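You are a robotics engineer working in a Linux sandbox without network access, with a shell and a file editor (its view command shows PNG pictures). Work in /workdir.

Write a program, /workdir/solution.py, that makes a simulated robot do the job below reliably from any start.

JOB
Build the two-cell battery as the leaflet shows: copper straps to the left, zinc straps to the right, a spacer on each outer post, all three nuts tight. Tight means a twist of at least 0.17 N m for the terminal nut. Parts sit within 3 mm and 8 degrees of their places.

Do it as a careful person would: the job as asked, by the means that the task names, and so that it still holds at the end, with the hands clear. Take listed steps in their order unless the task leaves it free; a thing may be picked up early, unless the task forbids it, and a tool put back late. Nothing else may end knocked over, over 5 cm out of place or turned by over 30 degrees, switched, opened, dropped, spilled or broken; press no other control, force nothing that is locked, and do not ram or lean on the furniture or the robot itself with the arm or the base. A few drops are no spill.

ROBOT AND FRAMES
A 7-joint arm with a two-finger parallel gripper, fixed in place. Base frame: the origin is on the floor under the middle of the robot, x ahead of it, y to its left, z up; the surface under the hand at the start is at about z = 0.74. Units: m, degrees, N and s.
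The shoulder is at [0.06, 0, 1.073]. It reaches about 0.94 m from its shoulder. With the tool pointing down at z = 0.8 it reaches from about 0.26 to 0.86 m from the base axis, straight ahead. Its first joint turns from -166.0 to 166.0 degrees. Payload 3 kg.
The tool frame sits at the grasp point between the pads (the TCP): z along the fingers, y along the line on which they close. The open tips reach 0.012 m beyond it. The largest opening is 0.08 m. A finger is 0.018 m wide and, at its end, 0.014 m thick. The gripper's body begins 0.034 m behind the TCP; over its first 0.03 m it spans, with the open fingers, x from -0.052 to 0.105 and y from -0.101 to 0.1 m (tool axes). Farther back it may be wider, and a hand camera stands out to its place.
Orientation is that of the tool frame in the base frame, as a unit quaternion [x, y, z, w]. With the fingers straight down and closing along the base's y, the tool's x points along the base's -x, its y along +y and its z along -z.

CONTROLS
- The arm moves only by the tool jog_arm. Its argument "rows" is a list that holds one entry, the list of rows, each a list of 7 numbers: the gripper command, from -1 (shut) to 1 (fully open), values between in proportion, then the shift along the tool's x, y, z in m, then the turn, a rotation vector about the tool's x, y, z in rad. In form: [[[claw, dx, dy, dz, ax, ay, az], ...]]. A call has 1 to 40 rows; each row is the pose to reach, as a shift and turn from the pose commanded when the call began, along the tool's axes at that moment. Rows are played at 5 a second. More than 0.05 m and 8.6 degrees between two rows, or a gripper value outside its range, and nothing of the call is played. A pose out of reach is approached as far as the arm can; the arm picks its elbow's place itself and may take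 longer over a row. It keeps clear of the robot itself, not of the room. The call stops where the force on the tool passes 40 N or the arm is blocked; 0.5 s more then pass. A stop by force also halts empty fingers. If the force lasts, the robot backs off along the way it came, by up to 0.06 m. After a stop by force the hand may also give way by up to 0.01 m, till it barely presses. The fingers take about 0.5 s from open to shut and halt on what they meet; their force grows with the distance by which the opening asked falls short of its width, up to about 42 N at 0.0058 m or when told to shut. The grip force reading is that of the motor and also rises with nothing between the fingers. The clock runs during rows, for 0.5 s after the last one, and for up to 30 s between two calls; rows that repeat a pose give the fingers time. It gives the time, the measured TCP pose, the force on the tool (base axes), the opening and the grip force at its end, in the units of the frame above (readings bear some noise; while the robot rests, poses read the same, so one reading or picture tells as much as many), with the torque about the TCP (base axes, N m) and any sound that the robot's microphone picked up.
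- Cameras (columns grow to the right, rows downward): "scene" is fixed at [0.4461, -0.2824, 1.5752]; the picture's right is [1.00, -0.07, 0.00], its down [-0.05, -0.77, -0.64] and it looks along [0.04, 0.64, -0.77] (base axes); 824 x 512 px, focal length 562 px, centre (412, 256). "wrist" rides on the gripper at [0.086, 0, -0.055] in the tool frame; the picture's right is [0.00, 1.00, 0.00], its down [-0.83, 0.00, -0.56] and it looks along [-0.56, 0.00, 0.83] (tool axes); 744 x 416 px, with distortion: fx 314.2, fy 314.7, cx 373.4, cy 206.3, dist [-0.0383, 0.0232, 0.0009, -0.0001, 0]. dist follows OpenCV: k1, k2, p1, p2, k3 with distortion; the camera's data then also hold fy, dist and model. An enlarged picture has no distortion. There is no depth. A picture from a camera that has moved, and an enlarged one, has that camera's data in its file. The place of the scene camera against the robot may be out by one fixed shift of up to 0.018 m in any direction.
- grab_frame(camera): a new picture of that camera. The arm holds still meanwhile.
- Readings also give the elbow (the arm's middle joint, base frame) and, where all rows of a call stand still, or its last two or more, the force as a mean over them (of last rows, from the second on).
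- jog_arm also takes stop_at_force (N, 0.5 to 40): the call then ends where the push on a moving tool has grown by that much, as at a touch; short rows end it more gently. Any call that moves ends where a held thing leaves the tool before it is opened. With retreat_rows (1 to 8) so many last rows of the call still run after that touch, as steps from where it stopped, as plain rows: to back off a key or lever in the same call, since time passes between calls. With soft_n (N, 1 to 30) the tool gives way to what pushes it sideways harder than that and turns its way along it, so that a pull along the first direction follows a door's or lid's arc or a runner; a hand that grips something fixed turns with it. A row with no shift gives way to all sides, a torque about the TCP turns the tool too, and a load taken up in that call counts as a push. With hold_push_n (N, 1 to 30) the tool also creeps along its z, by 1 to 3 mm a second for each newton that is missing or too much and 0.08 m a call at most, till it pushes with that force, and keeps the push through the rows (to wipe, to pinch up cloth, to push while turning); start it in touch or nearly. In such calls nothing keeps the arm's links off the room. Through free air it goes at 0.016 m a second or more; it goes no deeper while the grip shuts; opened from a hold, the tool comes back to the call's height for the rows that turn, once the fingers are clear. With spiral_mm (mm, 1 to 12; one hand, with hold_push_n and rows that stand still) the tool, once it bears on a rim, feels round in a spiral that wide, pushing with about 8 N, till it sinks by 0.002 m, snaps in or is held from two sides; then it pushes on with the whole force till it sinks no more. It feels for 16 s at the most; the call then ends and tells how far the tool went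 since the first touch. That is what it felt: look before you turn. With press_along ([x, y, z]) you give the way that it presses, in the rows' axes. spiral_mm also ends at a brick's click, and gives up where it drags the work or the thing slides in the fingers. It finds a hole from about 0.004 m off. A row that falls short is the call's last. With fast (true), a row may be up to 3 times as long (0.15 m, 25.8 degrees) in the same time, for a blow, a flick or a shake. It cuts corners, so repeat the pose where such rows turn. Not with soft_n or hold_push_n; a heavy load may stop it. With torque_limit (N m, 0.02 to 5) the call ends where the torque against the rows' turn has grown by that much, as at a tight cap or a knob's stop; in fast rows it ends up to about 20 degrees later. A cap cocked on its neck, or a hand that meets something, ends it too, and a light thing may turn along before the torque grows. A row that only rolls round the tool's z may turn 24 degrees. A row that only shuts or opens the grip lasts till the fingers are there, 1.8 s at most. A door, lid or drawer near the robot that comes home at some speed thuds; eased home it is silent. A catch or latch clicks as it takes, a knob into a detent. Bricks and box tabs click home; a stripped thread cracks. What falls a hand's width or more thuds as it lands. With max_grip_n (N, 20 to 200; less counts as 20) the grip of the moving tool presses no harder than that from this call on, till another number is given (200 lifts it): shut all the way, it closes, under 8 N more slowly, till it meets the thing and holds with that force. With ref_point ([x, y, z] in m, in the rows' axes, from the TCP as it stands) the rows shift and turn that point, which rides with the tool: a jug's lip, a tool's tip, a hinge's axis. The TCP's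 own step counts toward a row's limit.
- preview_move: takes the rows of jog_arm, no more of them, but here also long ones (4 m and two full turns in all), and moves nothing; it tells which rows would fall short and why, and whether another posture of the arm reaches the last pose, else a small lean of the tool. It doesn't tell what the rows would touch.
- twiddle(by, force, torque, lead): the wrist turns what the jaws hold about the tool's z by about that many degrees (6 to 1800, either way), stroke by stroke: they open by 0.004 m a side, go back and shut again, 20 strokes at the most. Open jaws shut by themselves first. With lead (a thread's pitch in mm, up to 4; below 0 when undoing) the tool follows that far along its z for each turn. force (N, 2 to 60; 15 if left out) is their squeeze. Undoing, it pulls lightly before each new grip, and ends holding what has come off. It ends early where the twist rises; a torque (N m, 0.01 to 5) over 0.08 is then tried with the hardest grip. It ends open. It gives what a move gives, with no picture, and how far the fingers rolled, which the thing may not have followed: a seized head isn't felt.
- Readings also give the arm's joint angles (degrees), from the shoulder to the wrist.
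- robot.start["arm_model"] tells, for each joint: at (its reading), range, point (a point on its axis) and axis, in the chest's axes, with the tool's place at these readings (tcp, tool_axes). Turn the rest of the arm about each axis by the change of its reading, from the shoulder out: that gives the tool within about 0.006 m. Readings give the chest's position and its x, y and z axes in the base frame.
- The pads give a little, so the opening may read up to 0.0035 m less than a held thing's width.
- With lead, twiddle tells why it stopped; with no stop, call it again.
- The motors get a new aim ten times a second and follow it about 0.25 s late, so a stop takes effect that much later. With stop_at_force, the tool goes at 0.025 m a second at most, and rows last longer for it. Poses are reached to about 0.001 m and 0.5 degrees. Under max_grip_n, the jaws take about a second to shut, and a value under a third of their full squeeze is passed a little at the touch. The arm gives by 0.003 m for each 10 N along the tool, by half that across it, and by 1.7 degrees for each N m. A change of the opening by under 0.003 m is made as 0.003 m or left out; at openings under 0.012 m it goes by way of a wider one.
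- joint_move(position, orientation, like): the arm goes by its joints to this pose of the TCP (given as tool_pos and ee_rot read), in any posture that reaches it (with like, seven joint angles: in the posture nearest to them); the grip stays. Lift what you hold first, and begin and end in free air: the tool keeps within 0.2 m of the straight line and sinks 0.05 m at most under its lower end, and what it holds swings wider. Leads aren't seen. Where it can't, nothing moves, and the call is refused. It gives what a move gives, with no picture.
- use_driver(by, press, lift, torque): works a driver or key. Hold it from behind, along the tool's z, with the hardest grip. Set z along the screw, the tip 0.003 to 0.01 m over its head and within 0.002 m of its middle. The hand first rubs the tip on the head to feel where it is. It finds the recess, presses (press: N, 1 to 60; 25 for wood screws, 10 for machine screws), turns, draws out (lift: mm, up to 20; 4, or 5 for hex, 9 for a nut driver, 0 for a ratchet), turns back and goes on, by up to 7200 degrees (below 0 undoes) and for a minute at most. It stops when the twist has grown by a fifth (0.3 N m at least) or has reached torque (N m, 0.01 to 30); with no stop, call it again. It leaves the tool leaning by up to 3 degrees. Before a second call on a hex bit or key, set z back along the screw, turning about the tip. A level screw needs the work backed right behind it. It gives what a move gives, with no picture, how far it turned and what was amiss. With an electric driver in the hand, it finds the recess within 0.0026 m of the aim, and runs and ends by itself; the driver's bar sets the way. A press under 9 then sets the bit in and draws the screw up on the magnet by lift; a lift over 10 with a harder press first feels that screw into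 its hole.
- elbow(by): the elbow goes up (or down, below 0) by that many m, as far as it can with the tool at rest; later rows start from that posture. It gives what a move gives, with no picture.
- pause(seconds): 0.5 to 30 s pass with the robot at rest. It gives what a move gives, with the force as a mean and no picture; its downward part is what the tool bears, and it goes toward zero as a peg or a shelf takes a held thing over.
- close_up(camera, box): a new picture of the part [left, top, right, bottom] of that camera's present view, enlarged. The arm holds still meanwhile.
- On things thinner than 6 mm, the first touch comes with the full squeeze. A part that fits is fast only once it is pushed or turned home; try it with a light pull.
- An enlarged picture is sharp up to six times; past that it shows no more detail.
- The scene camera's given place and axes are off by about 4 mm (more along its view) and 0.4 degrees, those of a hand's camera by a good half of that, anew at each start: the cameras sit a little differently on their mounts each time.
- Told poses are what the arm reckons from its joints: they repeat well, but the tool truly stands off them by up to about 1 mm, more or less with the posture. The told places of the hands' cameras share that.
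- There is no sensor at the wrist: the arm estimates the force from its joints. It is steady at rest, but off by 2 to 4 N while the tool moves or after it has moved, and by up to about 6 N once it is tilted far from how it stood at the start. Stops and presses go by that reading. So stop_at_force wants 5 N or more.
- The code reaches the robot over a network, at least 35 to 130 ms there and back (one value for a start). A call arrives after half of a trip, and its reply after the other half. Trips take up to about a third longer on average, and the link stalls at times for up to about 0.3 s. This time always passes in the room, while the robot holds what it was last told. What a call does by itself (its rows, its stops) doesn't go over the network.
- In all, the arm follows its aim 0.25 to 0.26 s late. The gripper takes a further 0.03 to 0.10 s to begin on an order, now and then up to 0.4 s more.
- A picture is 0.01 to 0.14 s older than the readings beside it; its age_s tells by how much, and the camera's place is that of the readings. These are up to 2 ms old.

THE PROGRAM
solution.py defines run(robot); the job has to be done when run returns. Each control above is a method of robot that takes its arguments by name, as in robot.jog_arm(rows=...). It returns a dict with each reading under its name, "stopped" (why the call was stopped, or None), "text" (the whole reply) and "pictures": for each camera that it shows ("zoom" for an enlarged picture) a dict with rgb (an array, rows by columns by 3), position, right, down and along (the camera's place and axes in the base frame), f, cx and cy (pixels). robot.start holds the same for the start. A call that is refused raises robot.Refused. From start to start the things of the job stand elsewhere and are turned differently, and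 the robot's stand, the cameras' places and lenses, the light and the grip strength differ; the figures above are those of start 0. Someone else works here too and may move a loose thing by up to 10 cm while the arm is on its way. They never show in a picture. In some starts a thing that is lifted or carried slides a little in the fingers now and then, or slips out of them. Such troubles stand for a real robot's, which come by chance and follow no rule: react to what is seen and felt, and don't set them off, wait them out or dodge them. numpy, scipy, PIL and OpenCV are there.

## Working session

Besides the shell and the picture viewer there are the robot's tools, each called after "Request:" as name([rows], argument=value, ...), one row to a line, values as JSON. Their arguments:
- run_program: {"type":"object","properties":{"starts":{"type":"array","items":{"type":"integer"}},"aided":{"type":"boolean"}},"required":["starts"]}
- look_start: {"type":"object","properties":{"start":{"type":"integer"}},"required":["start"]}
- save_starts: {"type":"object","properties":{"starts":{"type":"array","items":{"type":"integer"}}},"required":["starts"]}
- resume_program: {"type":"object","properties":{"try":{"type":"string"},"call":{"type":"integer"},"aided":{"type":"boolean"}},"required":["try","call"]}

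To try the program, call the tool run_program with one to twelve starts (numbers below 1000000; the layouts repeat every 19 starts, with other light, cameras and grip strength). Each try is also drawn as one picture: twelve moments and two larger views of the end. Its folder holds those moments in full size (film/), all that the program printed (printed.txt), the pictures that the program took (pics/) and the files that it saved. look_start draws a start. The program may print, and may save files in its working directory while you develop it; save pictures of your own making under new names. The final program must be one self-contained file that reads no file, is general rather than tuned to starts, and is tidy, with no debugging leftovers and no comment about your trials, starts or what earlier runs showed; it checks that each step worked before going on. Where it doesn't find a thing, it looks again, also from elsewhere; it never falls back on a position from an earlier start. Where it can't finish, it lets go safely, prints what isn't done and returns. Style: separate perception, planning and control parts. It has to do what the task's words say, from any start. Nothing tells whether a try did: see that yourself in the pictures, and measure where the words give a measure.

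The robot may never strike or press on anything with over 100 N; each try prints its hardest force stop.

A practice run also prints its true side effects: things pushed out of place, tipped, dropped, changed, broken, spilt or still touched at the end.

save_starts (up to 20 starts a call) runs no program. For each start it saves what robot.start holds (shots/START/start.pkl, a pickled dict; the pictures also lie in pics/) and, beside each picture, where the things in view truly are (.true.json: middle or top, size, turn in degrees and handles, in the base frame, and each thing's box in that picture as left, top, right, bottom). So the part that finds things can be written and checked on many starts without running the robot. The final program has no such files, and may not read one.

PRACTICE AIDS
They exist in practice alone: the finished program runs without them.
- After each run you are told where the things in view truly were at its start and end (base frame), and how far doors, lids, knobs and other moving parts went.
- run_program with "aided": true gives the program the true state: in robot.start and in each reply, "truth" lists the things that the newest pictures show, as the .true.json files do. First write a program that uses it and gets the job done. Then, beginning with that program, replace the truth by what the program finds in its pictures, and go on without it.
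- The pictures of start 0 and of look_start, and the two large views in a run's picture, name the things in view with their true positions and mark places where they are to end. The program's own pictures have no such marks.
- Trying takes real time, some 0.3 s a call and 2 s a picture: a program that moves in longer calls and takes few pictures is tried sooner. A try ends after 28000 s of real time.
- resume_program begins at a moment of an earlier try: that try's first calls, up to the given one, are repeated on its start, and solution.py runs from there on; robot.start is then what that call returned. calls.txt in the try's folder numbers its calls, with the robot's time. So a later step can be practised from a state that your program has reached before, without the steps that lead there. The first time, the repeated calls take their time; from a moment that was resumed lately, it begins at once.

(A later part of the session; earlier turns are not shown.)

```bash
cd /workdir; cat dev/src/45_grasps.py
```

```text
# ======================================================================================
# Planning: where the parts belong, and how to hold them
# ======================================================================================

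@dataclass
class Seat:
    """A part's place in the base's frame.

    Post is the x of the stud that it goes over, early how far above its place it is let go,
    and depth how far it goes down from where the stud or hole begins.
    """
    name: str
    shape: Shape
    pose: np.ndarray
    post: float = None
    early: float = 0.0
    depth: float = 0.0

    def __post_init__(self):
        if self.post is not None:
            lug = self.shape.lug
            self.depth = STUD_TOP - self.pose[2, 3] - self.early - (lug.low if lug else 0.0)


SOCKET = Seat("hole in the block", ROD, pose(), depth=BLOCK.body.high[2] - SOCKET_FLOOR)


def leaflet_steps():
    """The seats, in the leaflet's order. A nut's seat is the start of its thread."""
    cells = (("left", -POST_PITCH / 2), ("right", POST_PITCH / 2))
    posts = (("left", -POST_PITCH), ("middle", 0.0), ("right", POST_PITCH))
    floor, layer = BASE_TOP + JAR.body.floor, SPACER.body.high

    def in_cells(shape, z, strap=0, depth=0.0):
        facing = turn(UP, 90.0 - 90.0 * strap)
        return [Seat(f"{side} {shape.name}", shape, pose((x, 0.0, z), facing),
                     x + strap * STRAP_REACH if strap else None, depth=depth) for side, x in cells]

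    def on_posts(shape, heights, early=0.0):
        return [Seat(f"{side} {shape.name}", shape, pose((x, 0.0, FLANGE_TOP + z)), x, early)
                for (side, x), z in zip(posts, heights) if z is not None]

    return [*in_cells(JAR, BASE_TOP, depth=SEAT_TOP - BASE_TOP),
            *in_cells(SLEEVE, floor, strap=-1),
            *in_cells(POT, floor),
            *on_posts(SPACER, (layer, None, 0.0), early=0.004),
            *in_cells(ROD, floor + POT.body.floor, strap=1),
            *on_posts(NUT, [2 * layer + THREAD] * 3)]


FINGER_GAP = 0.005
TURNS = pose(rotation=turn(UP, np.arange(0.0, 360.0, 15.0)))
DETOUR_COST = 6.0
PUSH = 0.035


@dataclass
class Transfer:
    """Takes a part to a target pose, on a seat or not. Grip is the tool's pose on the part."""
    part: Thing
    grip: np.ndarray = None
    target: np.ndarray = None
    cost: float = np.inf
    seat: Seat = None


def openings(shape):
    """The jaws' opening on the part, and just clear of it."""
    return 2 * shape.body.radius, min(2 * (shape.body.radius + FINGER_GAP), WIDEST)


@cache
def grips(shape):
    """Tool poses that hold a part across its body, and their costs, the best first."""
    body, tilts = shape.body, np.r_[10, 20, 30, 38, 45, 52, 60, 90, 128, 135, 142, 160]
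    pitch, depth, offset = grid(np.r_[0, tilts, -tilts, 180],
                                np.array([3.5, 5.5, 8, 10.5, 13, 18, 26, 36, 48]) / 1000,
                                np.array([0, 3, -3, 6, -6, 8.5, -8.5]) / 1000).T
    sin, cos = np.abs(heading(90.0 - pitch)[:, :2].T)
    inset = depth - PAD_HALF * sin - (PAD_TIP - PAD_BACK) / 2 * cos
    z = np.where(np.abs(pitch) <= 90, body.high - inset, body.low + inset)
    tools = backed_off(pose(np.column_stack([offset, 0 * z, z]), hand_rotation(0.0, pitch)),
                       (PAD_TIP + PAD_BACK) / 2)
    line = apply(invert(tools), grid([-0.0012, 0.0012], [0.0], steps(body.low, body.high, 0.0005)))
    on_pad = (np.abs(line[..., 0]) < PAD_HALF) & (line[..., 2] > PAD_BACK) & (
        line[..., 2] < PAD_TIP - 0.001)
    height = body.high - body.low
    held = on_pad.reshape(len(tools), 2, -1).mean(axis=2).min(axis=1) * height / min(height, 0.017)
    cost = (6.0 * np.maximum(1.0 - held, 0.0) ** 2 + 80.0 * np.abs(offset) + 10.0 * depth
            + 0.4 * (pitch % 180 != 0))
    return [(tools[k], cost[k]) for k in np.argsort(cost) if held[k] > 0.35]


def fouls_hand(shape, tools):
    """Which of a stack of grips have some of the part in the way of the hand."""
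    shut, wide = openings(shape)
    points = apply(invert(tools), shape.hull)
    in_way = np.zeros(points.shape[:2], bool)
    for box in HAND + fingers(shut + 0.0025, wide):
        beside = (points[..., :2] < np.subtract(box.low[:2], 0.001)) | (
            points[..., :2] > np.add(box.high[:2], 0.001))
        in_way |= ~beside.any(axis=2) & (points[..., 2] < box.high[2] + 0.0005)
    return in_way.any(axis=1)


def blindness(shape, tools):
    """The cost of a stack of grips from which the camera sees little of the part's lug."""
    marks = np.concatenate([shape.lug.ring(radius, z, 6)[0] for radius, z in (
        (shape.lug.radius, shape.lug.high), (0.003, shape.lug.low - 0.012))])
    in_hand, eye = apply(invert(tools), marks), CAMERA_MOUNT[:3, 3]
    seen = apply(invert(CAMERA_MOUNT), in_hand)
    hidden = (np.abs(seen[..., :2]) > seen[..., 2:] * FIELD_OF_VIEW).any(axis=2)
    points = in_hand.reshape(-1, 3)
    for box in fingers(*[openings(shape)[0]] * 2):
        hidden |= box.blocks(points, unit(eye - points)).reshape(hidden.shape)
    askew = wrap(bearing(apply(tools, eye)))
    return np.where(hidden.mean(axis=1) > 0.5, np.inf, 5.0 * hidden.mean(axis=1) + (askew / 90) ** 2)


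def hand_cost(tools, shape, ground, cost):
    """Adds how tight it is to come to a stack of tool poses and to leave them."""
    above = backed_off(tools).reshape(-1, 4, 4)
    above[:, 2, 3] = np.maximum(above[:, 2, 3], CARRY_Z + 0.03)
    cost = np.where(strain(above).reshape(cost.shape) > 0.5, np.inf, cost)
    for distance, weight in ((0.0, 1.0), (0.02, 0.2), (BACK_OFF, 0.2)):
        open_ = np.isfinite(cost)
        if open_.any():
            back = backed_off(tools[open_], distance)
            cost[open_] += weight * crowding(back, ground, *openings(shape))
    return cost


def levelled(T):
    """The turn about a part's axis after which its y axis is level."""
    return pose(rotation=turn(UP, bearing(T[2, :3]) if lean(T) > 5 else 0.0))


def plan_transfer(part, targets, ground, costs=0.0, threaded=False):
    """The best way to take a part to one of the targets, which may have costs of their own.

    A round part may end turned about its axis. A lug to be threaded has to be in sight.
    """
    shape, best = part.shape, Transfer(part)
    turns = levelled(part.pose) @ TURNS
    for grip, flaw in grips(shape):
        if flaw >= best.cost:
            break
        holds = turns @ grip
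        take = flaw + posture_cost(part.pose @ holds)
        holds, take = holds[take < best.cost], take[take < best.cost]
        if not len(holds):
            continue
        kinds = grip[None] if shape.round else holds
        ends = targets @ kinds[:, None]
        put = costs + posture_cost(ends.reshape(-1, 4, 4), steady=True).reshape(len(kinds), -1)
        take[take + put.min(axis=1) >= best.cost] = np.inf
        if np.isinf(take).all():
            continue
        take += np.where(fouls_hand(shape, kinds), np.inf, 0.0)
        take += blindness(shape, holds) if threaded else 0.0
        take = hand_cost(part.pose @ holds, shape, ground, take)
        put[(take.min() if shape.round else take[:, None]) + put >= best.cost] = np.inf
        total = take[:, None] + hand_cost(ends, shape, ground, put)
        k, j = np.unravel_index(total.argmin(), total.shape)
        if total[k, j] < best.cost:
            target = ends[0 if shape.round else k, j] @ invert(holds[k])
            best = Transfer(part, holds[k], target, total[k, j])
    return best


def free_spot(scene, ground):
    """The most open place on the table that is within easy reach."""
    depth, half = scene.table_size / [1, 2]
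    spots = apply(scene.table, grid(steps(0.09, depth - 0.15, 0.02),
                                    steps(0.15 - half, half - 0.15, 0.02), [TABLE_Z]))
    radii = np.arange(0.0, 0.15, 0.01)
    around = (heading(np.arange(0.0, 360.0, 10.0))[:, None] * radii[:, None])
    heights = ground.height(spots[:, None, None] + around, level=2) - TABLE_Z
    room = np.where(heights > 0.002, radii + 0.5 * np.maximum(0.06 - heights, 0.0), 0.15)
    room = np.where((heights[..., :5] > 0.002).any(axis=(1, 2)), -1.0, room.min(axis=(1, 2)))
    return spots[np.argmax(room - np.maximum(np.abs(span(spots, SHOULDER) - 0.55) - 0.1, 0.0))]


def resting_on(spot, shape, stances):
    """Poses of a part that is set down on a spot in some stances, turned any way."""
    hull = shape.hull @ np.swapaxes(stances, 1, 2)
    foot = np.column_stack([(stances @ shape.middle)[:, :2], hull[..., 2].min(axis=1)])
    return (pose(spot) @ TURNS @ pose(-foot, stances)[:, None]).reshape(-1, 4, 4)


def raising_cost(shape, places, ground):
    """How hard it would be to stand a part up from each of the places where it lies."""
    top, yaw = apply(places, shape.body.high * UP) + 0.012 * UP, bearing(places[:, :3, 2])
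    tools = pose(top, hand_rotation(yaw, -45.0)), pose(top, hand_rotation(yaw + 180.0, 45.0))
    return np.min([hand_cost(T, shape, ground, posture_cost(T)) for T in tools], axis=0)


def parking_places(shape, spot, scene, ground):
    """Poses in which a part can be left for later, and what that costs later on.

    A rod stands safely only in a hole of its block.
    """
    tilts = (90.0, 105.0) if shape is NUT else (90.0,)
    lying = resting_on(spot, shape, np.concatenate([lying_stances(shape, t) for t in tilts]))
    if shape is ROD:
        standing = (np.reshape(scene.free_sockets(), (-1, 1, 4, 4)) @ TURNS).reshape(-1, 4, 4)
        points = shape.hull[shape.hull[:, 2] > SOCKET.depth + 0.005]
    else:
        leans = [0.0, 12.0, -12.0] + [180.0] * shape.round
        standing, points = resting_on(spot, shape, turn(EY, leans)), shape.hull
    places = np.r_[standing, lying]
    costs = np.r_[np.minimum(lean(standing) / 3.0, 5 * DETOUR_COST),
                  2 * DETOUR_COST + (lean(lying) - 90.0) / 3.0 + raising_cost(shape, lying, ground)]
    room = np.r_[ground.headroom(standing, points), ground.headroom(lying, shape.hull)][:, 2]
    return places, np.where(room < -0.001, np.inf, costs + DETOUR_COST)


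def plan_parking(part, scene, ignored=()):
    """The best way to set a part down in the open, unless it rests there like that already."""
    ground = Ground(scene, [part])
    spot = free_spot(scene, ground)
    places, costs = parking_places(part.shape, spot, scene, ground)
    if span(apply(part.pose, part.shape.middle), spot) < 0.03:
        alike = places[:, :3, 2] @ part.pose[:3, 2] > 0.8
        costs[alike | (lean(places) > lean(part.pose) + 10.0)] = np.inf
    usable = np.isfinite(costs)
    if not usable.any():
        return Transfer(part)
    return plan_transfer(part, places[usable], Ground(scene, [part, *ignored]), costs[usable])


def plan_set_down(load, scene):
    """Where a part can be set down as the hand holds it now, with the least fall."""
    ground = Ground(scene)
    places, costs = parking_places(load.shape, free_spot(scene, ground), scene, ground)
    tools = places @ invert(load.pose)
    hand = np.r_[HAND_POINTS, finger_points(*openings(load.shape), 0.005)]
    fall = np.maximum(-ground.headroom(tools, hand)[:, 1], 0.0)
    best = np.argmin(posture_cost(tools) + np.minimum(costs, 50.0) + 500.0 * fall)
    return shifted(places[best], fall[best] * UP)


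def plan_part(part, seat, base, scene, ignored):
    """The best way to take a part to a seat, or to a place from where that is easier."""
    target, threaded = shifted(base @ seat.pose, seat.early * UP), part.shape.lug is not None
    direct = plan_transfer(part, target[None] if threaded else target @ TURNS,
                           Ground(scene, [part, *ignored]), threaded=threaded)
    direct.seat = seat
    if direct.cost < DETOUR_COST + 2.0:
        return direct
    return min(direct, plan_parking(part, scene, ignored), key=lambda transfer: transfer.cost)


def hinders(thing, transfer, scene):
    """Whether a thing is in the way of the hand or the part, at either end of a transfer."""
    ground, shape = Ground(replace(scene, things=[thing]), walls=0.0), transfer.part.shape
    ground.maps[ground.maps < TABLE_Z + 0.001] = 0.0
    places = np.array([transfer.part.pose, transfer.target])
    return bool(np.isinf(hand_cost(places @ transfer.grip, shape, ground, np.zeros(2))).any()
                or (ground.headroom(places, shape.skin)[:, 1] < -0.003).any())


def plan_step(seat, base, scene, clearing=False):
    """The next transfer toward filling a seat, or None if there is none.

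    A part that lies on the base goes first, and so does another that is in the way. With
    clearing, parts that only hinder the hand are put aside too, if that is easily done.
    """
    loose = [thing for shape in PARTS for thing in scene.loose(shape)]
    options = [plan_part(part, seat, base, scene, loose if clearing else [])
               for part in scene.loose(seat.shape)]
    options = [option for option in options if np.isfinite(option.cost)]
    for option in sorted(options, key=lambda o: (not on_base(o.part, base), o.cost)):
        for thing in loose:
            if thing is not option.part and hinders(thing, option, scene):
                aside = plan_parking(thing, scene)
                if aside.cost < (2 * DETOUR_COST if clearing else np.inf):
                    return aside
        if not clearing:
            return option
    return None


def hemmed_in(part, ways, scene, ground):
    """For each way to push a part: how much is in its path, and how far from the open it ends."""
    hull = apply(part.pose, part.shape.hull)
    paths = hull + ways[:, None, None] * steps(0.2 * PUSH, 1.4 * PUSH, 0.01)[:, None, None]
    blocked = ground.maps[ground.cells(paths)] > hull[:, 2].min() + 0.003
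    end = hull.mean(axis=0) + 2 * PUSH * ways
    on_table = apply(invert(scene.table), end)[:, 0] > 0.04
    cost = blocked.mean(axis=(1, 2)) @ [40.0, 20.0, 10.0, 10.0, 10.0]
    return np.where(on_table, cost + 25.0 * span(end, free_spot(scene, ground)), np.inf)


def plan_push(part, scene):
    """The two poses between which the shut fingertips push a part toward the open, or None."""
    ground, body = Ground(scene, [part]), apply(part.pose, part.shape.body.hull(0.003))
    middle, angles = apply(part.pose, part.shape.middle), np.arange(0.0, 360.0, 15.0)
    k, gap, side, pitch = grid(np.arange(len(angles)), steps(-0.008, 0.016, 0.004),
                               [0.0, 90.0, 180.0, 270.0], [0.0, 25.0, 45.0]).T
    angle = angles[k.astype(int)]
    behind = ((middle - body) @ heading(angle).T).max(axis=0) + PAD_HALF
    start, halfway, end = (
        backed_off(pose(middle + heading(angle) * (along - behind)[:, None],
                        hand_rotation(angle + side, pitch)), PAD_TIP)
        for along in (-gap, PUSH / 2, PUSH))
    lift = np.zeros(len(start))
    for tools, below in ((start, Ground(scene)), (halfway, ground), (end, ground)):
        lift = np.max([lift, 0.001 - below.headroom(tools, finger_points(0.0, 0.0, 0.005))[:, 0],
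                       0.004 - below.headroom(tools, HAND_POINTS)[:, 1]], axis=0)
    start, end = (shifted(tools, np.outer(lift, UP)) for tools in (start, end))
    share = lift / (body[:, 2].max() - middle[2])
    cost = (hemmed_in(part, heading(angles), scene, ground)[k.astype(int)] + 3.0 * share
            + posture_cost(start) + posture_cost(end) - 20.0 * gap)
    best = np.argmin(np.where(share < 0.72, cost, np.inf))
    return (start[best], end[best]) if share[best] < 0.72 and np.isfinite(cost[best]) else None


def plan_sounding(jar, scene):
    """The tool's pose that has the shut fingertips just inside a standing jar."""
    tools = pose(apply(jar.pose, (JAR.body.high + PAD_TIP - 0.006) * UP), hand_rotation(0.0)) @ TURNS
    return tools[np.argmin(posture_cost(tools) + crowding(tools, Ground(scene, [jar]), 0.0, 0.0))]


def plan_twiddle(foot):
    """The upright grip on a nut on its stud, with the wrist wound back for long strokes."""
    return pose(foot + (NUT.body.high + PAD_TIP - 0.009) * UP,
                hand_rotation(azimuth(foot) + ROLL_MIDDLE + ROLL_RANGE / 2))


def on_base(part, base):
    return bool((BASE.body.distance(apply(invert(base) @ part.pose, part.shape.hull) * [1, 1, 0])
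                 < 0.001).any())


def sits(part, seat, base):
    """Whether a part is on its seat, well within what the job allows."""
    if part.shape is not seat.shape:
        return False
    off = invert(base @ seat.pose) @ part.pose
    play = part.shape.lug is None and seat.post is not None
    aside = span(apply(off, [np.zeros(3), 2 * part.shape.middle]), 0.0).max()
    low = -THREAD if part.shape is NUT else 0.0
    yaw = bearing(off[:3, 0]) if part.shape.lug else 0.0
    return bool(aside < (0.003 if play else 0.0023) and low - 0.003 < off[2, 3] < 0.003
                and lean(off) < 6.0 and abs(yaw) < 5.0)
```

```bash
cd /workdir; cat dev/src/50_arm.py; cat dev/src/70_job.py
```

```text
# ======================================================================================
# Control: the arm and its camera
# ======================================================================================

TOUCH, GRIP, WRENCH_GRIP, FIRM_GRIP = 8.0, 22.0, 32.0, 60.0


class Setback(Exception):
    """A step went wrong in a way that a new look and another try may mend."""


class Stuck(Exception):
    """The job cannot go on."""


def paced(leg, stride):
    """Poses along a leg, a row apart, that start and end gently."""
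    distance, angle = separation(leg[:-1], leg[1:])
    effort = np.r_[0.0, np.cumsum(np.maximum(distance / stride, angle / 7.0) + 1e-9)]
    if effort[-1] < 0.002:
        return leg[:0]
    count = int(np.ceil(effort[-1]))
    pace = np.ones(1) if effort[-1] < 0.3 else np.r_[0.3, 0.7, np.ones(count - 1), 0.7, 0.3]
    marks = np.minimum(np.cumsum(pace) / pace.sum(), 1.0) * effort[-1]
    place = np.column_stack([np.interp(marks, effort, leg[:, k, 3]) for k in range(3)])
    return pose(place, Slerp(effort, Rotation.from_matrix(leg[:, :3, :3]))(marks).as_matrix())


class Arm:
    """Moves the tool through poses in the base frame, and takes pictures.

    Tool is the measured pose and load the held part, in the tool's frame. Aim stands for the
    commanded pose; it is drawn toward the measured one, so that errors do not add up.
    """

    def __init__(self, robot):
        self.robot = robot
        self.camera = Camera()
        self.note(robot.start)
        self.aim = self.tool
        self.opening = WIDEST
        self.load = None
        lens = robot.start["pictures"]["wrist"]
        self.lens = lens["f"], np.array([lens["cx"], lens["cy"]])
        self.picture_size = np.array(lens["rgb"].shape[1::-1])

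    def note(self, reply):
        self.tool = pose(reply["tool_pos"], Rotation.from_quat(reply["ee_rot"]).as_matrix())
        self.width = reply["width"]
        self.wrist = reply["joint angles"][-1]
        self.squeeze = reply["grip_force"]
        return reply["stopped"] or ""

    def rows(self, poses):
        relative = invert(self.aim) @ poses
        claw = np.full(len(poses), np.clip(2.0 * self.opening / WIDEST - 1.0, -1.0, 1.0))
        turns = Rotation.from_matrix(relative[:, :3, :3]).as_rotvec()
        return [np.column_stack([claw, relative[:, :3, 3], turns]).tolist()]

    def holding(self, place, lift=0.0):
        """The tool's pose that has the load at a place, or that much above it."""
        return shifted(place, lift * UP) @ invert(self.load.pose)

    def has_lowered(self, place):
        return self.tool[2, 3] - self.holding(place)[2, 3] < 0.0025

    def play(self, poses, **options):
        """Plays poses as rows. Gives the reason if the arm stopped on the way."""
        while len(poses):
            count = np.argmax(np.r_[separation(self.aim, poses[:40])[1] > 120.0, True])
            batch, poses, width = poses[:count], poses[count:], self.width
            stopped = self.note(self.robot.jog_arm(rows=self.rows(batch), **options))
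            distance, angle = separation(self.tool, batch[-1])
            astray = distance > 0.002 or angle > 1.5
            self.aim = self.tool if stopped or astray else midway(batch[-1], self.tool)
            if self.load and ("left the tool" in stopped or self.width < 0.001):
                self.load = None
                raise Setback("the part slipped out of the fingers")
            if self.load and abs(self.width - width) > 0.003:
                raise Setback("the part has turned in the fingers")
            if stopped or distance > 0.01 or angle > 5.0:
                return stopped or "the pose was not reached"
        return None

    def move(self, goal, stride=0.03, **options):
        return self.play(paced(np.array([self.aim, goal]), stride), **options)

    def feel(self, goal):
        """Moves slowly, and stops at a touch."""
        return self.move(goal, stride=0.005, stop_at_force=TOUCH)

    def creep(self, goal):
        """Moves so slowly that a touch stays light."""
        return self.move(goal, stride=0.001, stop_at_force=TOUCH)

    def hover(self, goal):
        """Trims the pose till the tool is at the goal as nearly as it can be."""
        for _ in range(2):
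            distance, angle = separation(self.tool, goal)
            if distance + 0.0005 * angle > 0.0006:
                self.play(np.r_[paced(np.array([self.aim, goal]), 0.01), goal[None]])

    def grope(self):
        """Presses the load down lightly, and feels round for the way in."""
        self.play(np.array([self.aim] * 10), hold_push_n=5.0, spiral_mm=3.0,
                  press_along=(-UP @ self.aim[:3, :3]).tolist())
        self.aim = self.tool

    def follow(self, legs):
        up, across, down = legs
        rows = np.concatenate([paced(up, 0.02), paced(across, 0.035), paced(down, 0.025)])
        return self.play(rows)

    def open(self, opening):
        self.opening, self.load = opening, None
        self.play(self.aim[None])

    def shut(self, force):
        self.opening = 0.0
        self.play(self.aim[None], max_grip_n=force)

    def twiddle(self, angle, torque):
        """Runs a nut along its thread. Tells whether the twist rose to the torque."""
        lead = float(1000 * np.sign(angle) * THREAD_LEAD)
        stopped = self.note(self.robot.twiddle(by=angle, force=15.0, torque=torque, lead=lead))
        self.aim = self.tool
        self.open(openings(NUT)[1])
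        return "twist" in stopped

    def wrench(self):
        """Turns a nut on with a hard grip, till the fingers slide round it.

        A weaker hand slides sooner and gains less with each stroke, so it takes more of them.
        """
        rolls = self.aim @ pose(rotation=turn(UP, steps(0.0, 200.0, 8.0)))
        for done in itertools.count(1):
            self.shut(WRENCH_GRIP)
            strokes = 5 if self.squeeze > WRENCH_GRIP - 2.0 else 12
            stopped = self.play(rolls)
            self.open(openings(NUT)[1])
            if stopped or self.play(rolls[::-1]):
                raise Setback("the hand met something while it turned the nut")
            if done >= strokes:
                return

    def wind_to(self, wrist):
        """Rolls the tool till the last joint has that angle."""
        rolls = pose(rotation=turn(UP, np.linspace(0.0, wrist - self.wrist, 9)))
        self.play(paced(self.aim @ rolls, 0.01))

    def look(self, points=None):
        """A picture that is enlarged to hold the given points, or else the whole view."""
        low, high = np.zeros(2), self.picture_size
        if points is not None:
            local = apply(invert(self.tool @ CAMERA_MOUNT), points)
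            uv = local[:, :2] / np.maximum(local[:, 2:], 0.01) * self.lens[0] + self.lens[1]
            uv = np.clip(uv, 0, self.picture_size)
            size = np.clip(np.ptp(uv, axis=0) + 40, self.picture_size / 6, self.picture_size)
            low = np.clip((uv.min(axis=0) + uv.max(axis=0) - size) / 2, 0, high - size)
            high = low + size
        reply = self.robot.close_up(camera="wrist", box=[float(v) for v in (*low, *high)])
        corners = [grid(*zip(np.add(box.low, -0.0007), np.add(box.high, 0.0007)))
                   for box in fingers(self.width, self.width)]
        return View(reply["pictures"]["zoom"], self.camera, [apply(self.tool, c) for c in corners])


# ======================================================================================
# Control: the job
# ======================================================================================

TRIES = 16
SNUG, TIGHT = 0.15, 0.19


class Builder:
    """Fills the seats one after another, and checks each before it goes on."""

    def __init__(self, robot):
        self.arm = Arm(robot)
        self.lookout = Lookout(self.arm)
        self.todo = leaflet_steps()
        self.doubts = []
        self.setbacks = 0

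    @property
    def scene(self):
        return self.lookout.scene

    @property
    def base(self):
        return self.lookout.base.pose

    def build(self):
        self.lookout.survey()
        while self.todo:
            self.persist(self.todo[0])
            self.todo.pop(0)

    def persist(self, seat):
        """Works on a seat till it is filled, and recovers from setbacks."""
        for _ in range(TRIES):
            try:
                if self.fill(seat):
                    return
            except Setback as setback:
                print(f"{seat.name}: {setback}")
                self.setbacks += 1
                place = self.arm.tool[:3, 3]
                if not self.free_hand():
                    self.lookout.look_around(place, Thing(seat.shape, self.base @ seat.pose))
        raise Stuck(f"the {seat.name} did not work out")

    def fill(self, seat):
        """Brings a part to the seat, or on its way there. Tells whether the step is done."""
        part = next((thing for thing in self.scene.things if sits(thing, seat, self.base)), None)
        if part:
            self.lookout.examine(part)
        else:
            transfer = self.choose(seat)
            if not self.approach(transfer):
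                return False
            self.pick(transfer)
            if transfer.seat is not seat:
                self.set_down(transfer.target)
                return False
            part = self.put(transfer.target, seat)
        if sits(part, seat, self.base) and seat.shape is JAR and self.setbacks:
            self.sound(part)
        part.settled = sits(part, seat, self.base) and (
            seat.shape is not NUT or self.tighten(part, seat))
        return part.settled

    def choose(self, seat):
        """The next transfer for a seat. While there is none, the parts get a look and a push."""
        for turned in (0.0, 70.0, -60.0, 30.0, -30.0):
            transfer = plan_step(seat, self.base, self.scene)
            if not transfer:
                self.lookout.reconsider(seat.shape, turned)
                transfer = (plan_step(seat, self.base, self.scene)
                            or plan_step(seat, self.base, self.scene, clearing=True))
            if transfer:
                return transfer
            if not any(self.push(part) for part in self.scene.loose(seat.shape)):
                break
        raise Stuck(f"there is no {seat.shape.name} that the hand can get at")

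    def push(self, part):
        """Pushes a part toward the open and finds it again. Tells whether there was a way."""
        arm, stroke = self.arm, plan_push(part, self.scene)
        if not stroke:
            return False
        start, end = stroke
        self.lookout.travel(backed_off(start))
        arm.shut(GRIP)
        if not arm.feel(start):
            arm.move(end, stride=0.002, stop_at_force=TOUCH)
        arm.feel(shifted(arm.aim, 0.03 * UP + 0.15 * (start - end)[:3, 3]))
        self.lookout.look_around(part.pose[:3, 3])
        return True

    def approach(self, transfer):
        """Takes a close look at the part. Tells whether the plan for it still holds."""
        planned = transfer.part.pose @ transfer.grip
        self.arm.opening = WIDEST
        self.lookout.travel(backed_off(planned))
        self.lookout.inspect(transfer.part)
        distance, angle = separation(planned, transfer.part.pose @ transfer.grip)
        return distance < 0.005 and angle < 8.0

    def pick(self, transfer):
        arm, part = self.arm, transfer.part
        grasp = part.pose @ transfer.grip
        across, arm.opening = openings(part.shape)
        arm.play(np.array([backed_off(grasp)] * 3))
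        if arm.feel(grasp):
            raise Setback("the hand met something on its way to the part")
        arm.shut(GRIP if part.shape.body.bore > 0.01 else FIRM_GRIP)
        if abs(arm.width - across) > 0.004:
            raise Setback("the fingers missed the part")
        self.scene.take(part)
        arm.load = Thing(part.shape, invert(transfer.grip))

    def carry_over(self, target):
        """Brings the held part over a target. Gives how far it is above it."""
        lift = CARRY_Z - apply(target, self.arm.load.shape.hull)[:, 2].min()
        self.lookout.travel(self.arm.holding(target, lift))
        return lift

    def put(self, target, seat):
        """Carries the held part to a seat and lets go of it there."""
        arm = self.arm
        lift = self.carry_over(target)
        for _ in range(3):
            self.lookout.inspect_load()
            arm.hover(arm.holding(target, lift))
            self.lower(target, seat)
            if arm.has_lowered(target):
                return self.release(shifted(target, -seat.early * UP))
            arm.move(at_height(arm.aim, arm.holding(target, lift)[2, 3]), stride=0.01)
        raise Setback("the part does not go down")

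    def lower(self, target, seat):
        """Lowers the held part over its stud or into its hollow, as far as it will go."""
        arm = self.arm
        if seat.post is not None:
            if arm.feel(arm.holding(target, seat.depth + 0.016)):
                return
            target = shifted(target, self.lookout.inspect_load(self.base @ pose(seat.post * EX)))
        elif arm.feel(arm.holding(target, seat.depth + 0.003)):
            return
        arm.hover(arm.holding(target, seat.depth + 0.003))
        if arm.creep(arm.holding(target)) and not arm.has_lowered(target):
            arm.grope()

    def set_down(self, target):
        """Puts the held part on the table by touch, or a rod back into its block."""
        arm = self.arm
        if arm.load.shape is ROD and lean(target) < 20.0:
            self.put(target, SOCKET)
            return
        lift = self.carry_over(target)
        with suppress(Setback):
            self.lookout.inspect_load()
        arm.hover(arm.holding(target, lift))
        if not arm.feel(arm.holding(target, 0.006)):
            arm.hover(arm.holding(target, 0.006))
            arm.creep(arm.holding(target, -0.006))
        self.release(target)

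    def release(self, place):
        """Lets go of the held part, draws back and looks how it has come to rest."""
        arm, part = self.arm, Thing(self.arm.load.shape, place)
        self.scene.things.append(part)
        arm.open(openings(part.shape)[1])
        arm.feel(backed_off(arm.aim, 0.03))
        arm.opening = WIDEST
        arm.move(backed_off(arm.aim, BACK_OFF - 0.03))
        self.lookout.inspect(part)
        return part

    def sound(self, jar):
        """Glass shows too little to tell a jar's mouth from its floor, so the fingers feel."""
        arm, inside = self.arm, plan_sounding(jar, self.scene)
        self.lookout.travel(backed_off(inside))
        arm.shut(GRIP)
        arm.feel(backed_off(inside, 0.012))
        if arm.creep(inside):
            jar.pose = end_for_end(JAR, jar.pose)
        arm.move(backed_off(inside))

    def run_down(self, nut, home):
        """Runs a nut down its stud. Tells whether it has come down on the straps."""
        for _ in range(4):
            with self.hand_at(nut, home):
                snug = self.arm.twiddle(1800.0, SNUG)
            if nut.pose[2, 3] - home[2] < (0.002 if snug else 0.001):
                return True
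        return False

    def tighten(self, nut, seat):
        """Runs a nut down, wrenches it and tries its twist. Tells whether it is home."""
        home = apply(self.base @ seat.pose, -THREAD * UP)
        if not self.run_down(nut, home):
            return False
        for _ in range(3):
            with self.hand_at(nut, home):
                self.arm.wrench()
                tight = self.arm.twiddle(720.0, TIGHT)
            if tight:
                return True
        self.doubts.append(f"the {seat.name} could not be felt to be tight")
        return True

    @contextmanager
    def hand_at(self, nut, home):
        """Has the open fingers round a nut on its stud; then draws back and looks at the nut."""
        arm, grasp = self.arm, plan_twiddle(np.r_[home[:2], nut.pose[2, 3]])
        arm.opening = openings(NUT)[1]
        self.lookout.travel(backed_off(grasp, 0.03))
        if arm.feel(grasp):
            raise Setback("the hand met something on its way to the nut")
        wrist = arm.wrist
        yield
        nut.pose = shifted(nut.pose, (arm.tool - grasp)[2, 3] * UP)
        arm.feel(backed_off(arm.aim, 0.03))
        arm.wind_to(wrist)
        self.lookout.inspect(nut)

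    def free_hand(self):
        """Sets down what the hand holds and draws back. Tells whether a part was set down."""
        arm = self.arm
        with suppress(Setback):
            if arm.load:
                self.set_down(plan_set_down(arm.load, self.scene))
                return True
        with suppress(Setback):
            if arm.load:
                arm.feel(at_height(arm.aim, TABLE_Z))
        arm.open(min(arm.width + 2 * FINGER_GAP, WIDEST))
        arm.feel(backed_off(arm.aim, 0.03))
        return False

    def withdraw(self):
        if self.scene:
            self.free_hand()
            self.arm.move(at_height(self.arm.aim, max(self.arm.aim[2, 3], TABLE_Z + 0.25)))


def run(robot):
    builder = Builder(robot)
    try:
        builder.build()
    except (Stuck, robot.Refused) as trouble:
        print(f"Stopped: {trouble}")
    builder.withdraw()
    if builder.todo or builder.doubts:
        print("Not done:", ", ".join(builder.doubts + [seat.name for seat in builder.todo]))
    else:
        print("The battery is built and its three nuts are tight.")
```

```bash
cd /workdir; cat dev/src/60_lookout.py; cat dev/src/10_geometry.py; cat dev/harness.py
```

```text
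# ======================================================================================
# Control: keeping track of the scene
# ======================================================================================

KIT = {BLOCK: 1, BOARD: 1, SLEEVE: 2, POT: 2, ROD: 2, NUT: 3, SPACER: 2, JAR: 2}


class Lookout:
    """Moves the camera about and keeps the scene up to date.

    Mirages are the places where a close look did not find the thing that was thought there.
    """

    def __init__(self, arm):
        self.arm = arm
        self.scene = None
        self.base = None
        self.mirages = []

    def travel(self, goal):
        load = self.arm.load
        points = apply(load.pose, load.shape.hull) if load else np.zeros((0, 3))
        legs = route(self.arm.aim, goal, self.scene, points)
        stopped = self.arm.follow(legs) if legs else "there is no clear way"
        if stopped:
            self.scene.barred.append(goal)
            raise Setback(f"the arm did not get there: {stopped}")

    def views_of(self, points, distance, yaws):
        """Whole views of some points, from those sides that the arm can get to."""
        ground, views = Ground(self.scene), []
        self.arm.opening = WIDEST
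        for point, yaw in zip(points, yaws):
            goal = vantage(point, distance, ground, yaw)
            if goal is not None:
                with suppress(Setback):
                    self.travel(goal)
                    views.append(self.arm.look())
        return views

    def sweep(self, turned=0.0):
        """Views that together show all of the table that the arm can reach."""
        table, side = self.scene.table, 0.27 * self.scene.table_size[1]
        points = [(x, y * side, TABLE_Z + 0.02) for x, y in (
            (0.15, -1), (0.15, 0), (0.15, 1), (0.38, 1), (0.38, 0), (0.38, -1))]
        return self.views_of(apply(table, points), 0.36, [bearing(table[:3, 0]) + turned] * 6)

    def overview(self, direction):
        """From high up: the table, the light's colour and the leaflet."""
        high = pose(SHOULDER + 0.42 * heading(direction) + 0.18 * UP, hand_rotation(direction, -8))
        shares = np.linspace(0.0, 1.0, 20)
        self.arm.play(paced(blend(self.arm.aim, high, shares, shares), 0.04))
        view = self.arm.look()
        self.arm.camera.cast = np.median(view.tint[blue_pixels(view)], axis=0)
        scene = find_table([view])
        leaflet = scene and scene.table_size.min() > 0.5 and find_leaflet([view], scene)
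        if leaflet:
            scene.things.append(leaflet)
            self.scene = scene

    def find_base(self, views):
        """Finds the base, and looks at it from three sides to calibrate the camera."""
        fits = search(BASE, views, self.scene, count=3)
        if not fits:
            return []
        base, more = Thing(BASE, fits[0].pose, settled=True), []
        self.scene.things.append(base)
        middle = base.pose[:3, 3]
        for turned in (-85.0, 0.0, 85.0):
            with suppress(Setback):
                self.travel(pose(middle + 0.23 * UP, hand_rotation(azimuth(middle) + turned)))
                more.append(self.arm.look())
        base.pose = calibrate(self.arm.camera, base.pose, more)
        if base.pose is None:
            self.scene.things.remove(base)
        else:
            self.base = base
        return more

    def missing(self):
        return {shape: count - len(self.scene.all(shape)) for shape, count in KIT.items()
                if count > len(self.scene.all(shape))}

    def review(self, views, anyhow, near=None):
        """Drops what the views show to be gone, and searches them for what is missing."""
        scene = self.scene
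        for thing in [t for t in scene.things if t.shape in KIT and not t.settled]:
            fit = locate(thing.shape, thing.pose, views, scene.besides(thing))
            if fit.seen > 0.6 and fit.quality < FAIR:
                scene.things.remove(thing)
            elif fit.seen > 0.6:
                thing.pose = fit.pose
        for shape, count in self.missing().items():
            for fit in search(shape, views, scene, near, anyhow, 2 * count + 2):
                refuted = fit.quality < 0.65 and any(
                    span(fit.pose[:3, 3], place) < 0.01 for place in self.mirages)
                if count and not refuted and not clashes(shape, fit.pose[None], scene)[0]:
                    scene.things.append(Thing(shape, fit.pose))
                    count -= 1

    def survey(self):
        """Finds the table, the base and all the parts."""
        table = find_table([View(self.arm.robot.start["pictures"]["scene"], Camera())])
        middle = apply(table.table, table.table_size[0] / 2 * EX) if table else self.arm.aim[:3, 3]
        for turned in (0.0, -15.0, 15.0, -40.0, 40.0):
            if not self.scene:
                self.overview(azimuth(middle) + turned)
        if not self.scene:
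            raise Stuck("the table and the leaflet are not to be seen")
        self.take_stock(anyhow=False)
        if not self.base:
            raise Stuck("the base is not to be seen")

    def take_stock(self, anyhow=True):
        """Looks over the whole table, from other sides too while something is missing."""
        for turned in (0.0, 70.0, -60.0):
            views = self.sweep(turned)
            if views and not self.base:
                views += self.find_base(views)
            if views and self.base:
                self.review(views, anyhow or turned != 0.0)
                if not self.missing():
                    return

    def look_around(self, point, hunch=None):
        """After trouble at some point: looks there, and all over if that isn't enough.

        The hunch is a part on its seat, where a lost one may have come to rest.
        """
        point = np.r_[point[:2], TABLE_Z + 0.03]
        views = self.views_of([point] * 2, 0.3, azimuth(point) + np.array([-30.0, 60.0]))
        if views:
            self.review(views, anyhow=True, near=(point, 0.22))
        if hunch and hunch.shape in self.missing() and span(point, hunch.pose[:3, 3]) < 0.04:
            fit = locate(hunch.shape, hunch.pose, views, self.scene.besides())
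            if fit.quality > FAIR + 0.1 and fit.seen > 0.3:
                self.scene.things.append(Thing(hunch.shape, fit.pose))
        if self.missing():
            self.take_stock()

    def inspect(self, thing, stay=False):
        """Takes a close look at a thing from where the hand is, or else from a better place."""
        shape, others, here = thing.shape, self.scene.besides(thing), self.arm.aim
        view = self.arm.look(apply(thing.pose, shape.hull))
        fit = locate(shape, thing.pose, [view], others)
        if shape in (POT, NUT):
            fit = right_way_up(shape, fit, [view], others, bias=1.25)
        if fit.seen < 0.1 and not stay:
            self.examine(thing)
            self.travel(here)
        elif fit.seen < 0.1 or fit.quality < FAIR:
            self.scene.things.remove(thing)
            self.mirages.append(thing.pose[:3, 3])
            raise Setback(f"the {shape.name} is not where it should be")
        else:
            thing.pose = fit.pose

    def examine(self, thing, turned=0.0):
        """Goes to a thing and inspects it."""
        middle = apply(thing.pose, thing.shape.middle)
        goal = vantage(middle, 0.2, Ground(self.scene), azimuth(middle) + turned)
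        if goal is None:
            raise Setback(f"the {thing.shape.name} cannot be looked at")
        self.arm.opening = WIDEST
        self.travel(goal)
        self.inspect(thing, stay=True)

    def reconsider(self, shape, turned):
        """Looks anew at the loose parts of a kind, and all over if some thing is missing."""
        for thing in self.scene.loose(shape):
            with suppress(Setback):
                self.examine(thing, turned)
        if self.missing():
            self.take_stock()

    def inspect_load(self, post=None):
        """Finds how the part sits in the fingers. Gives how far the post is off its place."""
        arm, load = self.arm, self.arm.load
        points = apply(arm.tool @ load.pose, load.shape.hull)
        if post is not None:
            points = np.r_[points, apply(post, POST.hull[POST.hull[:, 2] > FLANGE_TOP + 0.004])]
        view = arm.look(points)
        fit = locate_held(load.shape, arm.tool, load.pose, view, self.scene.besides())
        hold = invert(arm.tool) @ fit.pose
        if fit.quality < FAIR or separation(invert(hold), invert(load.pose))[0] > 0.011:
            raise Setback("the part is not where it was gripped")
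        load.pose = hold
        if post is None:
            return np.zeros(3)
        return locate_post(post, view, [*self.scene.besides(self.base), (load.shape, fit.pose)])


"""Builds the two-cell battery: jars, copper sleeves, pots, spacers, zinc rods, nuts.

Every thing is described by a few tubes and boxes. Perception matches the edges of
these shapes to pictures of the wrist camera, planning picks grasps and regrasps that
keep the hand clear of them, and control carries the moves out and checks each step.
Lengths are in metres, angles in degrees, poses are 4 x 4 matrices.
"""
import copy
import itertools
from contextlib import contextmanager, suppress
from dataclasses import dataclass, field, replace
from functools import cache, cached_property

import cv2
import numpy as np
from scipy.optimize import least_squares
from scipy.spatial.transform import Rotation, Slerp

# ======================================================================================
# Geometry
# ======================================================================================

EX, EY, UP = np.eye(3)


def unit(v):
    return v / np.maximum(np.linalg.norm(v, axis=-1, keepdims=True), 1e-12)


def heading(angle):
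    a = np.radians(angle)
    return np.stack([np.cos(a), np.sin(a), np.zeros_like(a)], axis=-1)


def bearing(v):
    return np.degrees(np.arctan2(v[..., 1], v[..., 0]))


def wrap(angle, middle=0.0):
    return (angle - middle + 180.0) % 360.0 - 180.0 + middle


def turn(axis, angle):
    """Rotation matrices about an axis, for one angle or an array of them."""
    return Rotation.from_rotvec(np.multiply.outer(np.radians(angle), axis)).as_matrix()


def pose(position=(0.0, 0.0, 0.0), rotation=np.eye(3)):
    position, rotation = np.asarray(position, float), np.asarray(rotation, float)
    T = np.zeros(np.broadcast_shapes(position.shape[:-1], rotation.shape[:-2]) + (4, 4))
    T[..., :3, :3], T[..., :3, 3], T[..., 3, 3] = rotation, position, 1.0
    return T


def invert(T):
    return np.linalg.inv(T)


def apply(T, points):
    """Points (n, 3), or one point, carried by one pose or by a stack of poses."""
    points = np.asarray(points, T.dtype)
    if points.ndim == 1:
        return T[..., :3, :3] @ points + T[..., :3, 3]
    return points @ np.swapaxes(T[..., :3, :3], -1, -2) + T[..., None, :3, 3]


def shifted(T, offset):
    return pose(T[..., :3, 3] + offset, T[..., :3, :3])


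def at_height(T, z):
    return shifted(T, UP * (z - T[2, 3]))


def midway(A, B):
    half = Rotation.from_matrix(A[:3, :3].T @ B[:3, :3]).as_rotvec() / 2
    return pose((A[:3, 3] + B[:3, 3]) / 2, A[:3, :3] @ Rotation.from_rotvec(half).as_matrix())


def separation(A, B):
    """Distance and angle between poses."""
    between = np.swapaxes(A[..., :3, :3], -1, -2) @ B[..., :3, :3]
    return (np.linalg.norm(A[..., :3, 3] - B[..., :3, 3], axis=-1),
            np.degrees(Rotation.from_matrix(between).magnitude()))


def lean(T):
    """Angle between the z axis of a pose and the upward direction."""
    return np.degrees(np.arccos(np.clip(T[..., 2, 2], -1.0, 1.0)))


def span(a, b):
    return np.linalg.norm((np.asarray(a) - b)[..., :2], axis=-1)


def grid(*axes):
    return np.stack(np.meshgrid(*axes, indexing="ij"), axis=-1).reshape(-1, len(axes))


def steps(low, high, step):
    return np.linspace(low, high, int(np.ceil((high - low) / step - 1e-9)) + 1)


"""Development wrapper: logs calls, saves views, logs fits against the truth."""
import sys,time,pickle,cv2,numpy as np,os,resource,traceback
sys.path.insert(0,'/workdir/dev')
cv2.setNumThreads(1)
np.set_printoptions(precision=4,suppress=True,linewidth=200)
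OUT=sys.stdout
DROP={}; MOCK=None; TILT=0
class Spy:
    def __init__(s,robot): s.r=robot; s.start=robot.start; s.Refused=robot.Refused; s.n=0; s.last=robot.start; s.truth=robot.start.get('truth'); s.t=robot.start['t']; s.armed=False; s.rng=np.random.default_rng(int(abs(sum(robot.start['joint angles']))*10)+int(robot.start['pictures']['wrist']['f']*100))
    def __getattr__(s,name):
        f=getattr(s.r,name)
        def call(**kw):
            if name=='jog_arm' and s.armed and len(kw)==1 and len(kw['rows'][0])>8:
                s.armed=False; rows=kw['rows'][0]; w=s.last['width']
                far=np.linalg.norm(np.array(rows)[:,1:4],axis=1)
                k=int(np.argmax(far>min(s.rng.choice([.05,.06,.07,.08] if TILT else [.03,.05,.07,.09,.11,.12]),far.max()-1e-6)))
                k=min(k,len(rows)-4); claw=min(1,2*(w+.012)/.08-1)
                print('INJECT at',far[k].round(3))
                if TILT:
                    from scipy.spatial.transform import Rotation as R
                    x=rows[k]; R0=R.from_rotvec(x[4:])
                    tl=[[x[0]]+x[1:4]+(R0*R.from_rotvec([0,np.radians(a),0])).as_rotvec().tolist() for a in np.arange(1,5)*TILT/4]
                    r=f(rows=[rows[:k+1]+tl+[[claw]+tl[-1][1:]]*4+[[-1]+tl[-1][1:]]*3]); s.n+=1; s.last=r
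                else: r=f(rows=[rows[:k]+[[claw]+x[1:] for x in rows[k:k+3]]+[[-1]+rows[k+2][1:]]*3]); s.n+=1; s.last=r
                r=dict(r); r['stopped']='the held thing left the tool'; return r
            r=f(**kw); s.n+=1
            if 'tool_pos' in r: s.last=r
            if r.get('truth'): s.truth=r['truth']
            if name not in('close_up','preview_move'):
                o={k:v for k,v in kw.items() if k!='rows'}
                extra={k:v for k,v in r.items() if k not in STD}
                o.pop('press_along',0)
                print('#%d %s n=%d %s t=%.0f p=%s F=%s M=%.2f g=%.0f w=%.4f j=%s %s %s'%(s.n,name[:3],len(kw.get('rows',[[]])[0]),o or '',r['t'],r['tool_pos'],r['wrist_force'],r['moment'][2],r['grip_force'],r['width'],[round(j) for j in r['joint angles']],'STOP '+r['stopped'] if r['stopped'] else '',extra or ''))
            return r
        return call
STD={'stopped','text','t','tool_pos','ee_rot','wrist_force','moment','width','grip_force','joint angles','elbow','chest position','chest axes','pictures','truth','scene','wrist','mean force',"joints allow a turn about the tool's z of"}
TN={'jar':'battery jar','copper sleeve':'copper sleeve','porous pot':'porous pot','zinc rod':'zinc rod','spacer':'spacer washer','nut':'terminal nut','parts board':'parts board','rod block':'rod block','leaflet':'leaflet'}
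def mm(v): return '['+' '.join('%.1f'%(1000*x) for x in v)+']'
def setup(M,robot):
    sys.stdout=open('log.txt','w',buffering=1)
    spy=Spy(robot); look=M.Arm.look; count=[0]
    def logged(self,points=None):
        v=look(self,points); v.name='v%03d'%count[0]; count[0]+=1
        cv2.imwrite(v.name+'.png',v.rgb[:,:,::-1],[cv2.IMWRITE_PNG_COMPRESSION,1])
        pickle.dump(dict(position=v.told[:3,3],right=v.told[:3,0],down=v.told[:3,1],along=v.told[:3,2],f=v.f,cx=v.centre[0]+.5,cy=v.centre[1]+.5,tp=self.tool[:3,3],tR=self.tool[:3,:3],w=self.width,truth=spy.truth,seat=self.camera.seat,cast=self.camera.cast),open(v.name+'.pkl','wb'))
        print('#%d look %s f=%.0f'%(spy.n,v.name,v.f)); return v
    M.Arm.look=logged
    def versus(shape,T):
        c=[t for t in spy.truth or [] if t['name']==TN.get(shape.name)]
        if not c: return ''
        P=M.apply(T,shape.hull); mid=(P.min(0)+P.max(0))/2
        if shape.lug and M.lean(T)<10: mid=M.apply(T,(shape.hull.min(0)+shape.hull.max(0))/2)
        t=min(c,key=lambda t:np.linalg.norm(mid-t['centre']))
        s='TRUTH d=%s tilt %s'%(mm(mid-t['centre']),t['tilt'])
        if shape.lug: s+=' dyaw %.1f'%M.wrap(M.bearing(T[:3,0])-t['yaw']-(180 if shape is M.SLEEVE else 0))
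        return s
    depth=[0]; fits=[]
    def traced(name):
        f=getattr(M,name)
        def g(*a,**k):
            depth[0]+=1
            try: r=f(*a,**k)
            finally: depth[0]-=1
            if depth[0]==0:
                shape=a[0]
                if name=='search':
                    print('  search',shape.name,'anyhow' if len(a)>4 and a[4] else '',' | '.join('q%.2f s%.1f %s l%.0f %s'%(x.quality,x.seen,x.pose[:3,3].round(3),M.lean(x.pose),versus(shape,x.pose)) for x in r[:5]))
                elif name!='calibrate':
                    guess,views=(a[1]@a[2],[a[3]]) if name=='locate_held' else (a[1],a[2])
                    d=M.invert(guess)@r.pose
                    fits.append((name,shape.name,[v.name for v in views],guess,r.pose,r.quality,r.seen,[(s.name,T) for s,T in (k.get('others') or (a[-1] if name!='fit_shape' else []))]))
                    pickle.dump(fits,open('fits.pkl','wb'))
                    print('  %s %s q%.2f s%.2f moved %s rot %s lean %.1f %s'%(name,shape.name,r.quality,r.seen,mm(M.apply(r.pose,shape.middle)-M.apply(guess,shape.middle)),np.degrees(M.Rotation.from_matrix(d[:3,:3]).as_rotvec()).round(1),M.lean(r.pose),versus(shape,r.pose)))
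            return r
        setattr(M,name,g)
    for n in('search','locate','locate_held','fit_shape','calibrate'): traced(n)
    choose=M.Builder.choose
    def chosen(self,seat):
        sc=self.scene
        pickle.dump(dict(table=sc.table,size=sc.table_size,things=[(t.shape.name,t.pose) for t in sc.things],settled=[t.settled for t in sc.things],sockets=sc.sockets,seat=self.arm.camera.seat,cast=self.arm.camera.cast),open('scene.pkl' if not os.path.exists('scene.pkl') else 'scene_%d.pkl'%spy.n,'wb'))
        out=t=choose(self,seat); direct=t.seat is seat; a,b=t.part.pose@t.grip,t.target@t.grip
        print('== %s %s cost %.1f depth %.4f off %.4f tilt %.0f/%.0f roll %.0f/%.0f r %.2f at %s  [%s]'%(seat.name,'direct' if direct else 'STAGE %s %.0f>%.0f'%(t.part.shape.name,M.lean(t.part.pose),M.lean(t.target)),t.cost,t.part.shape.body.high-t.grip[2,3]+.012,M.span(t.grip[:3,3],0),180-M.lean(a),180-M.lean(b),*[M.swing_and_yaw(x)[1]-M.azimuth(x[:3,3]) for x in (a,b)],M.span(a[:3,3],M.SHOULDER),t.part.pose[:3,3].round(3),usage()))
        return out
    M.Builder.choose=chosen
    push=M.Builder.push
    def pushed(self,part):
        print('== %s PUSH'%self.todo[0].name,part.pose[:3,3].round(3),'lean %.0f'%M.lean(part.pose)); return push(self,part)
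    M.Builder.push=pushed
    sits=M.sits
    def sat(part,seat,base):
        r=sits(part,seat,base); off=M.invert(base@seat.pose)@part.pose
        if sys._getframe(1).f_code.co_name!='fill': return r
        print('  SITS' if r else '  NOT SEATED',seat.name,mm(off[:3,3]),'lean %.1f yaw %.1f'%(M.lean(off),M.bearing(off[:3,0]) if part.shape.lug else 0)); return r
    M.sits=sat
    pick=M.Builder.pick; done=set()
    def picked(self,transfer):
        pick(self,transfer); seat=self.todo[0].name
        if seat not in done and spy.rng.random()<DROP.get(transfer.part.shape.name,0): spy.armed=True
        done.add(seat)
    M.Builder.pick=picked
    if MOCK:
        tighten=M.Builder.tighten
        M.Builder.tighten=lambda self,nut,seat: tighten(self,nut,seat) if seat.name in MOCK else True
    def say(*a):
        print('!!',*a); print(*a,file=OUT)
    M.print=say
    return spy
T0=time.time()
def usage():
    u=resource.getrusage(resource.RUSAGE_SELF); return 'real %.0f cpu %.0f s %.0f MB'%(time.time()-T0,u.ru_utime+u.ru_stime,u.ru_maxrss/1024)
def run(M,robot):
    spy=setup(M,robot)
    try: M.run(spy)
    except Exception:
        traceback.print_exc(file=sys.stdout); raise
    finally: print('END',usage()); print(usage(),'sim',spy.last['t'],file=OUT)
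```

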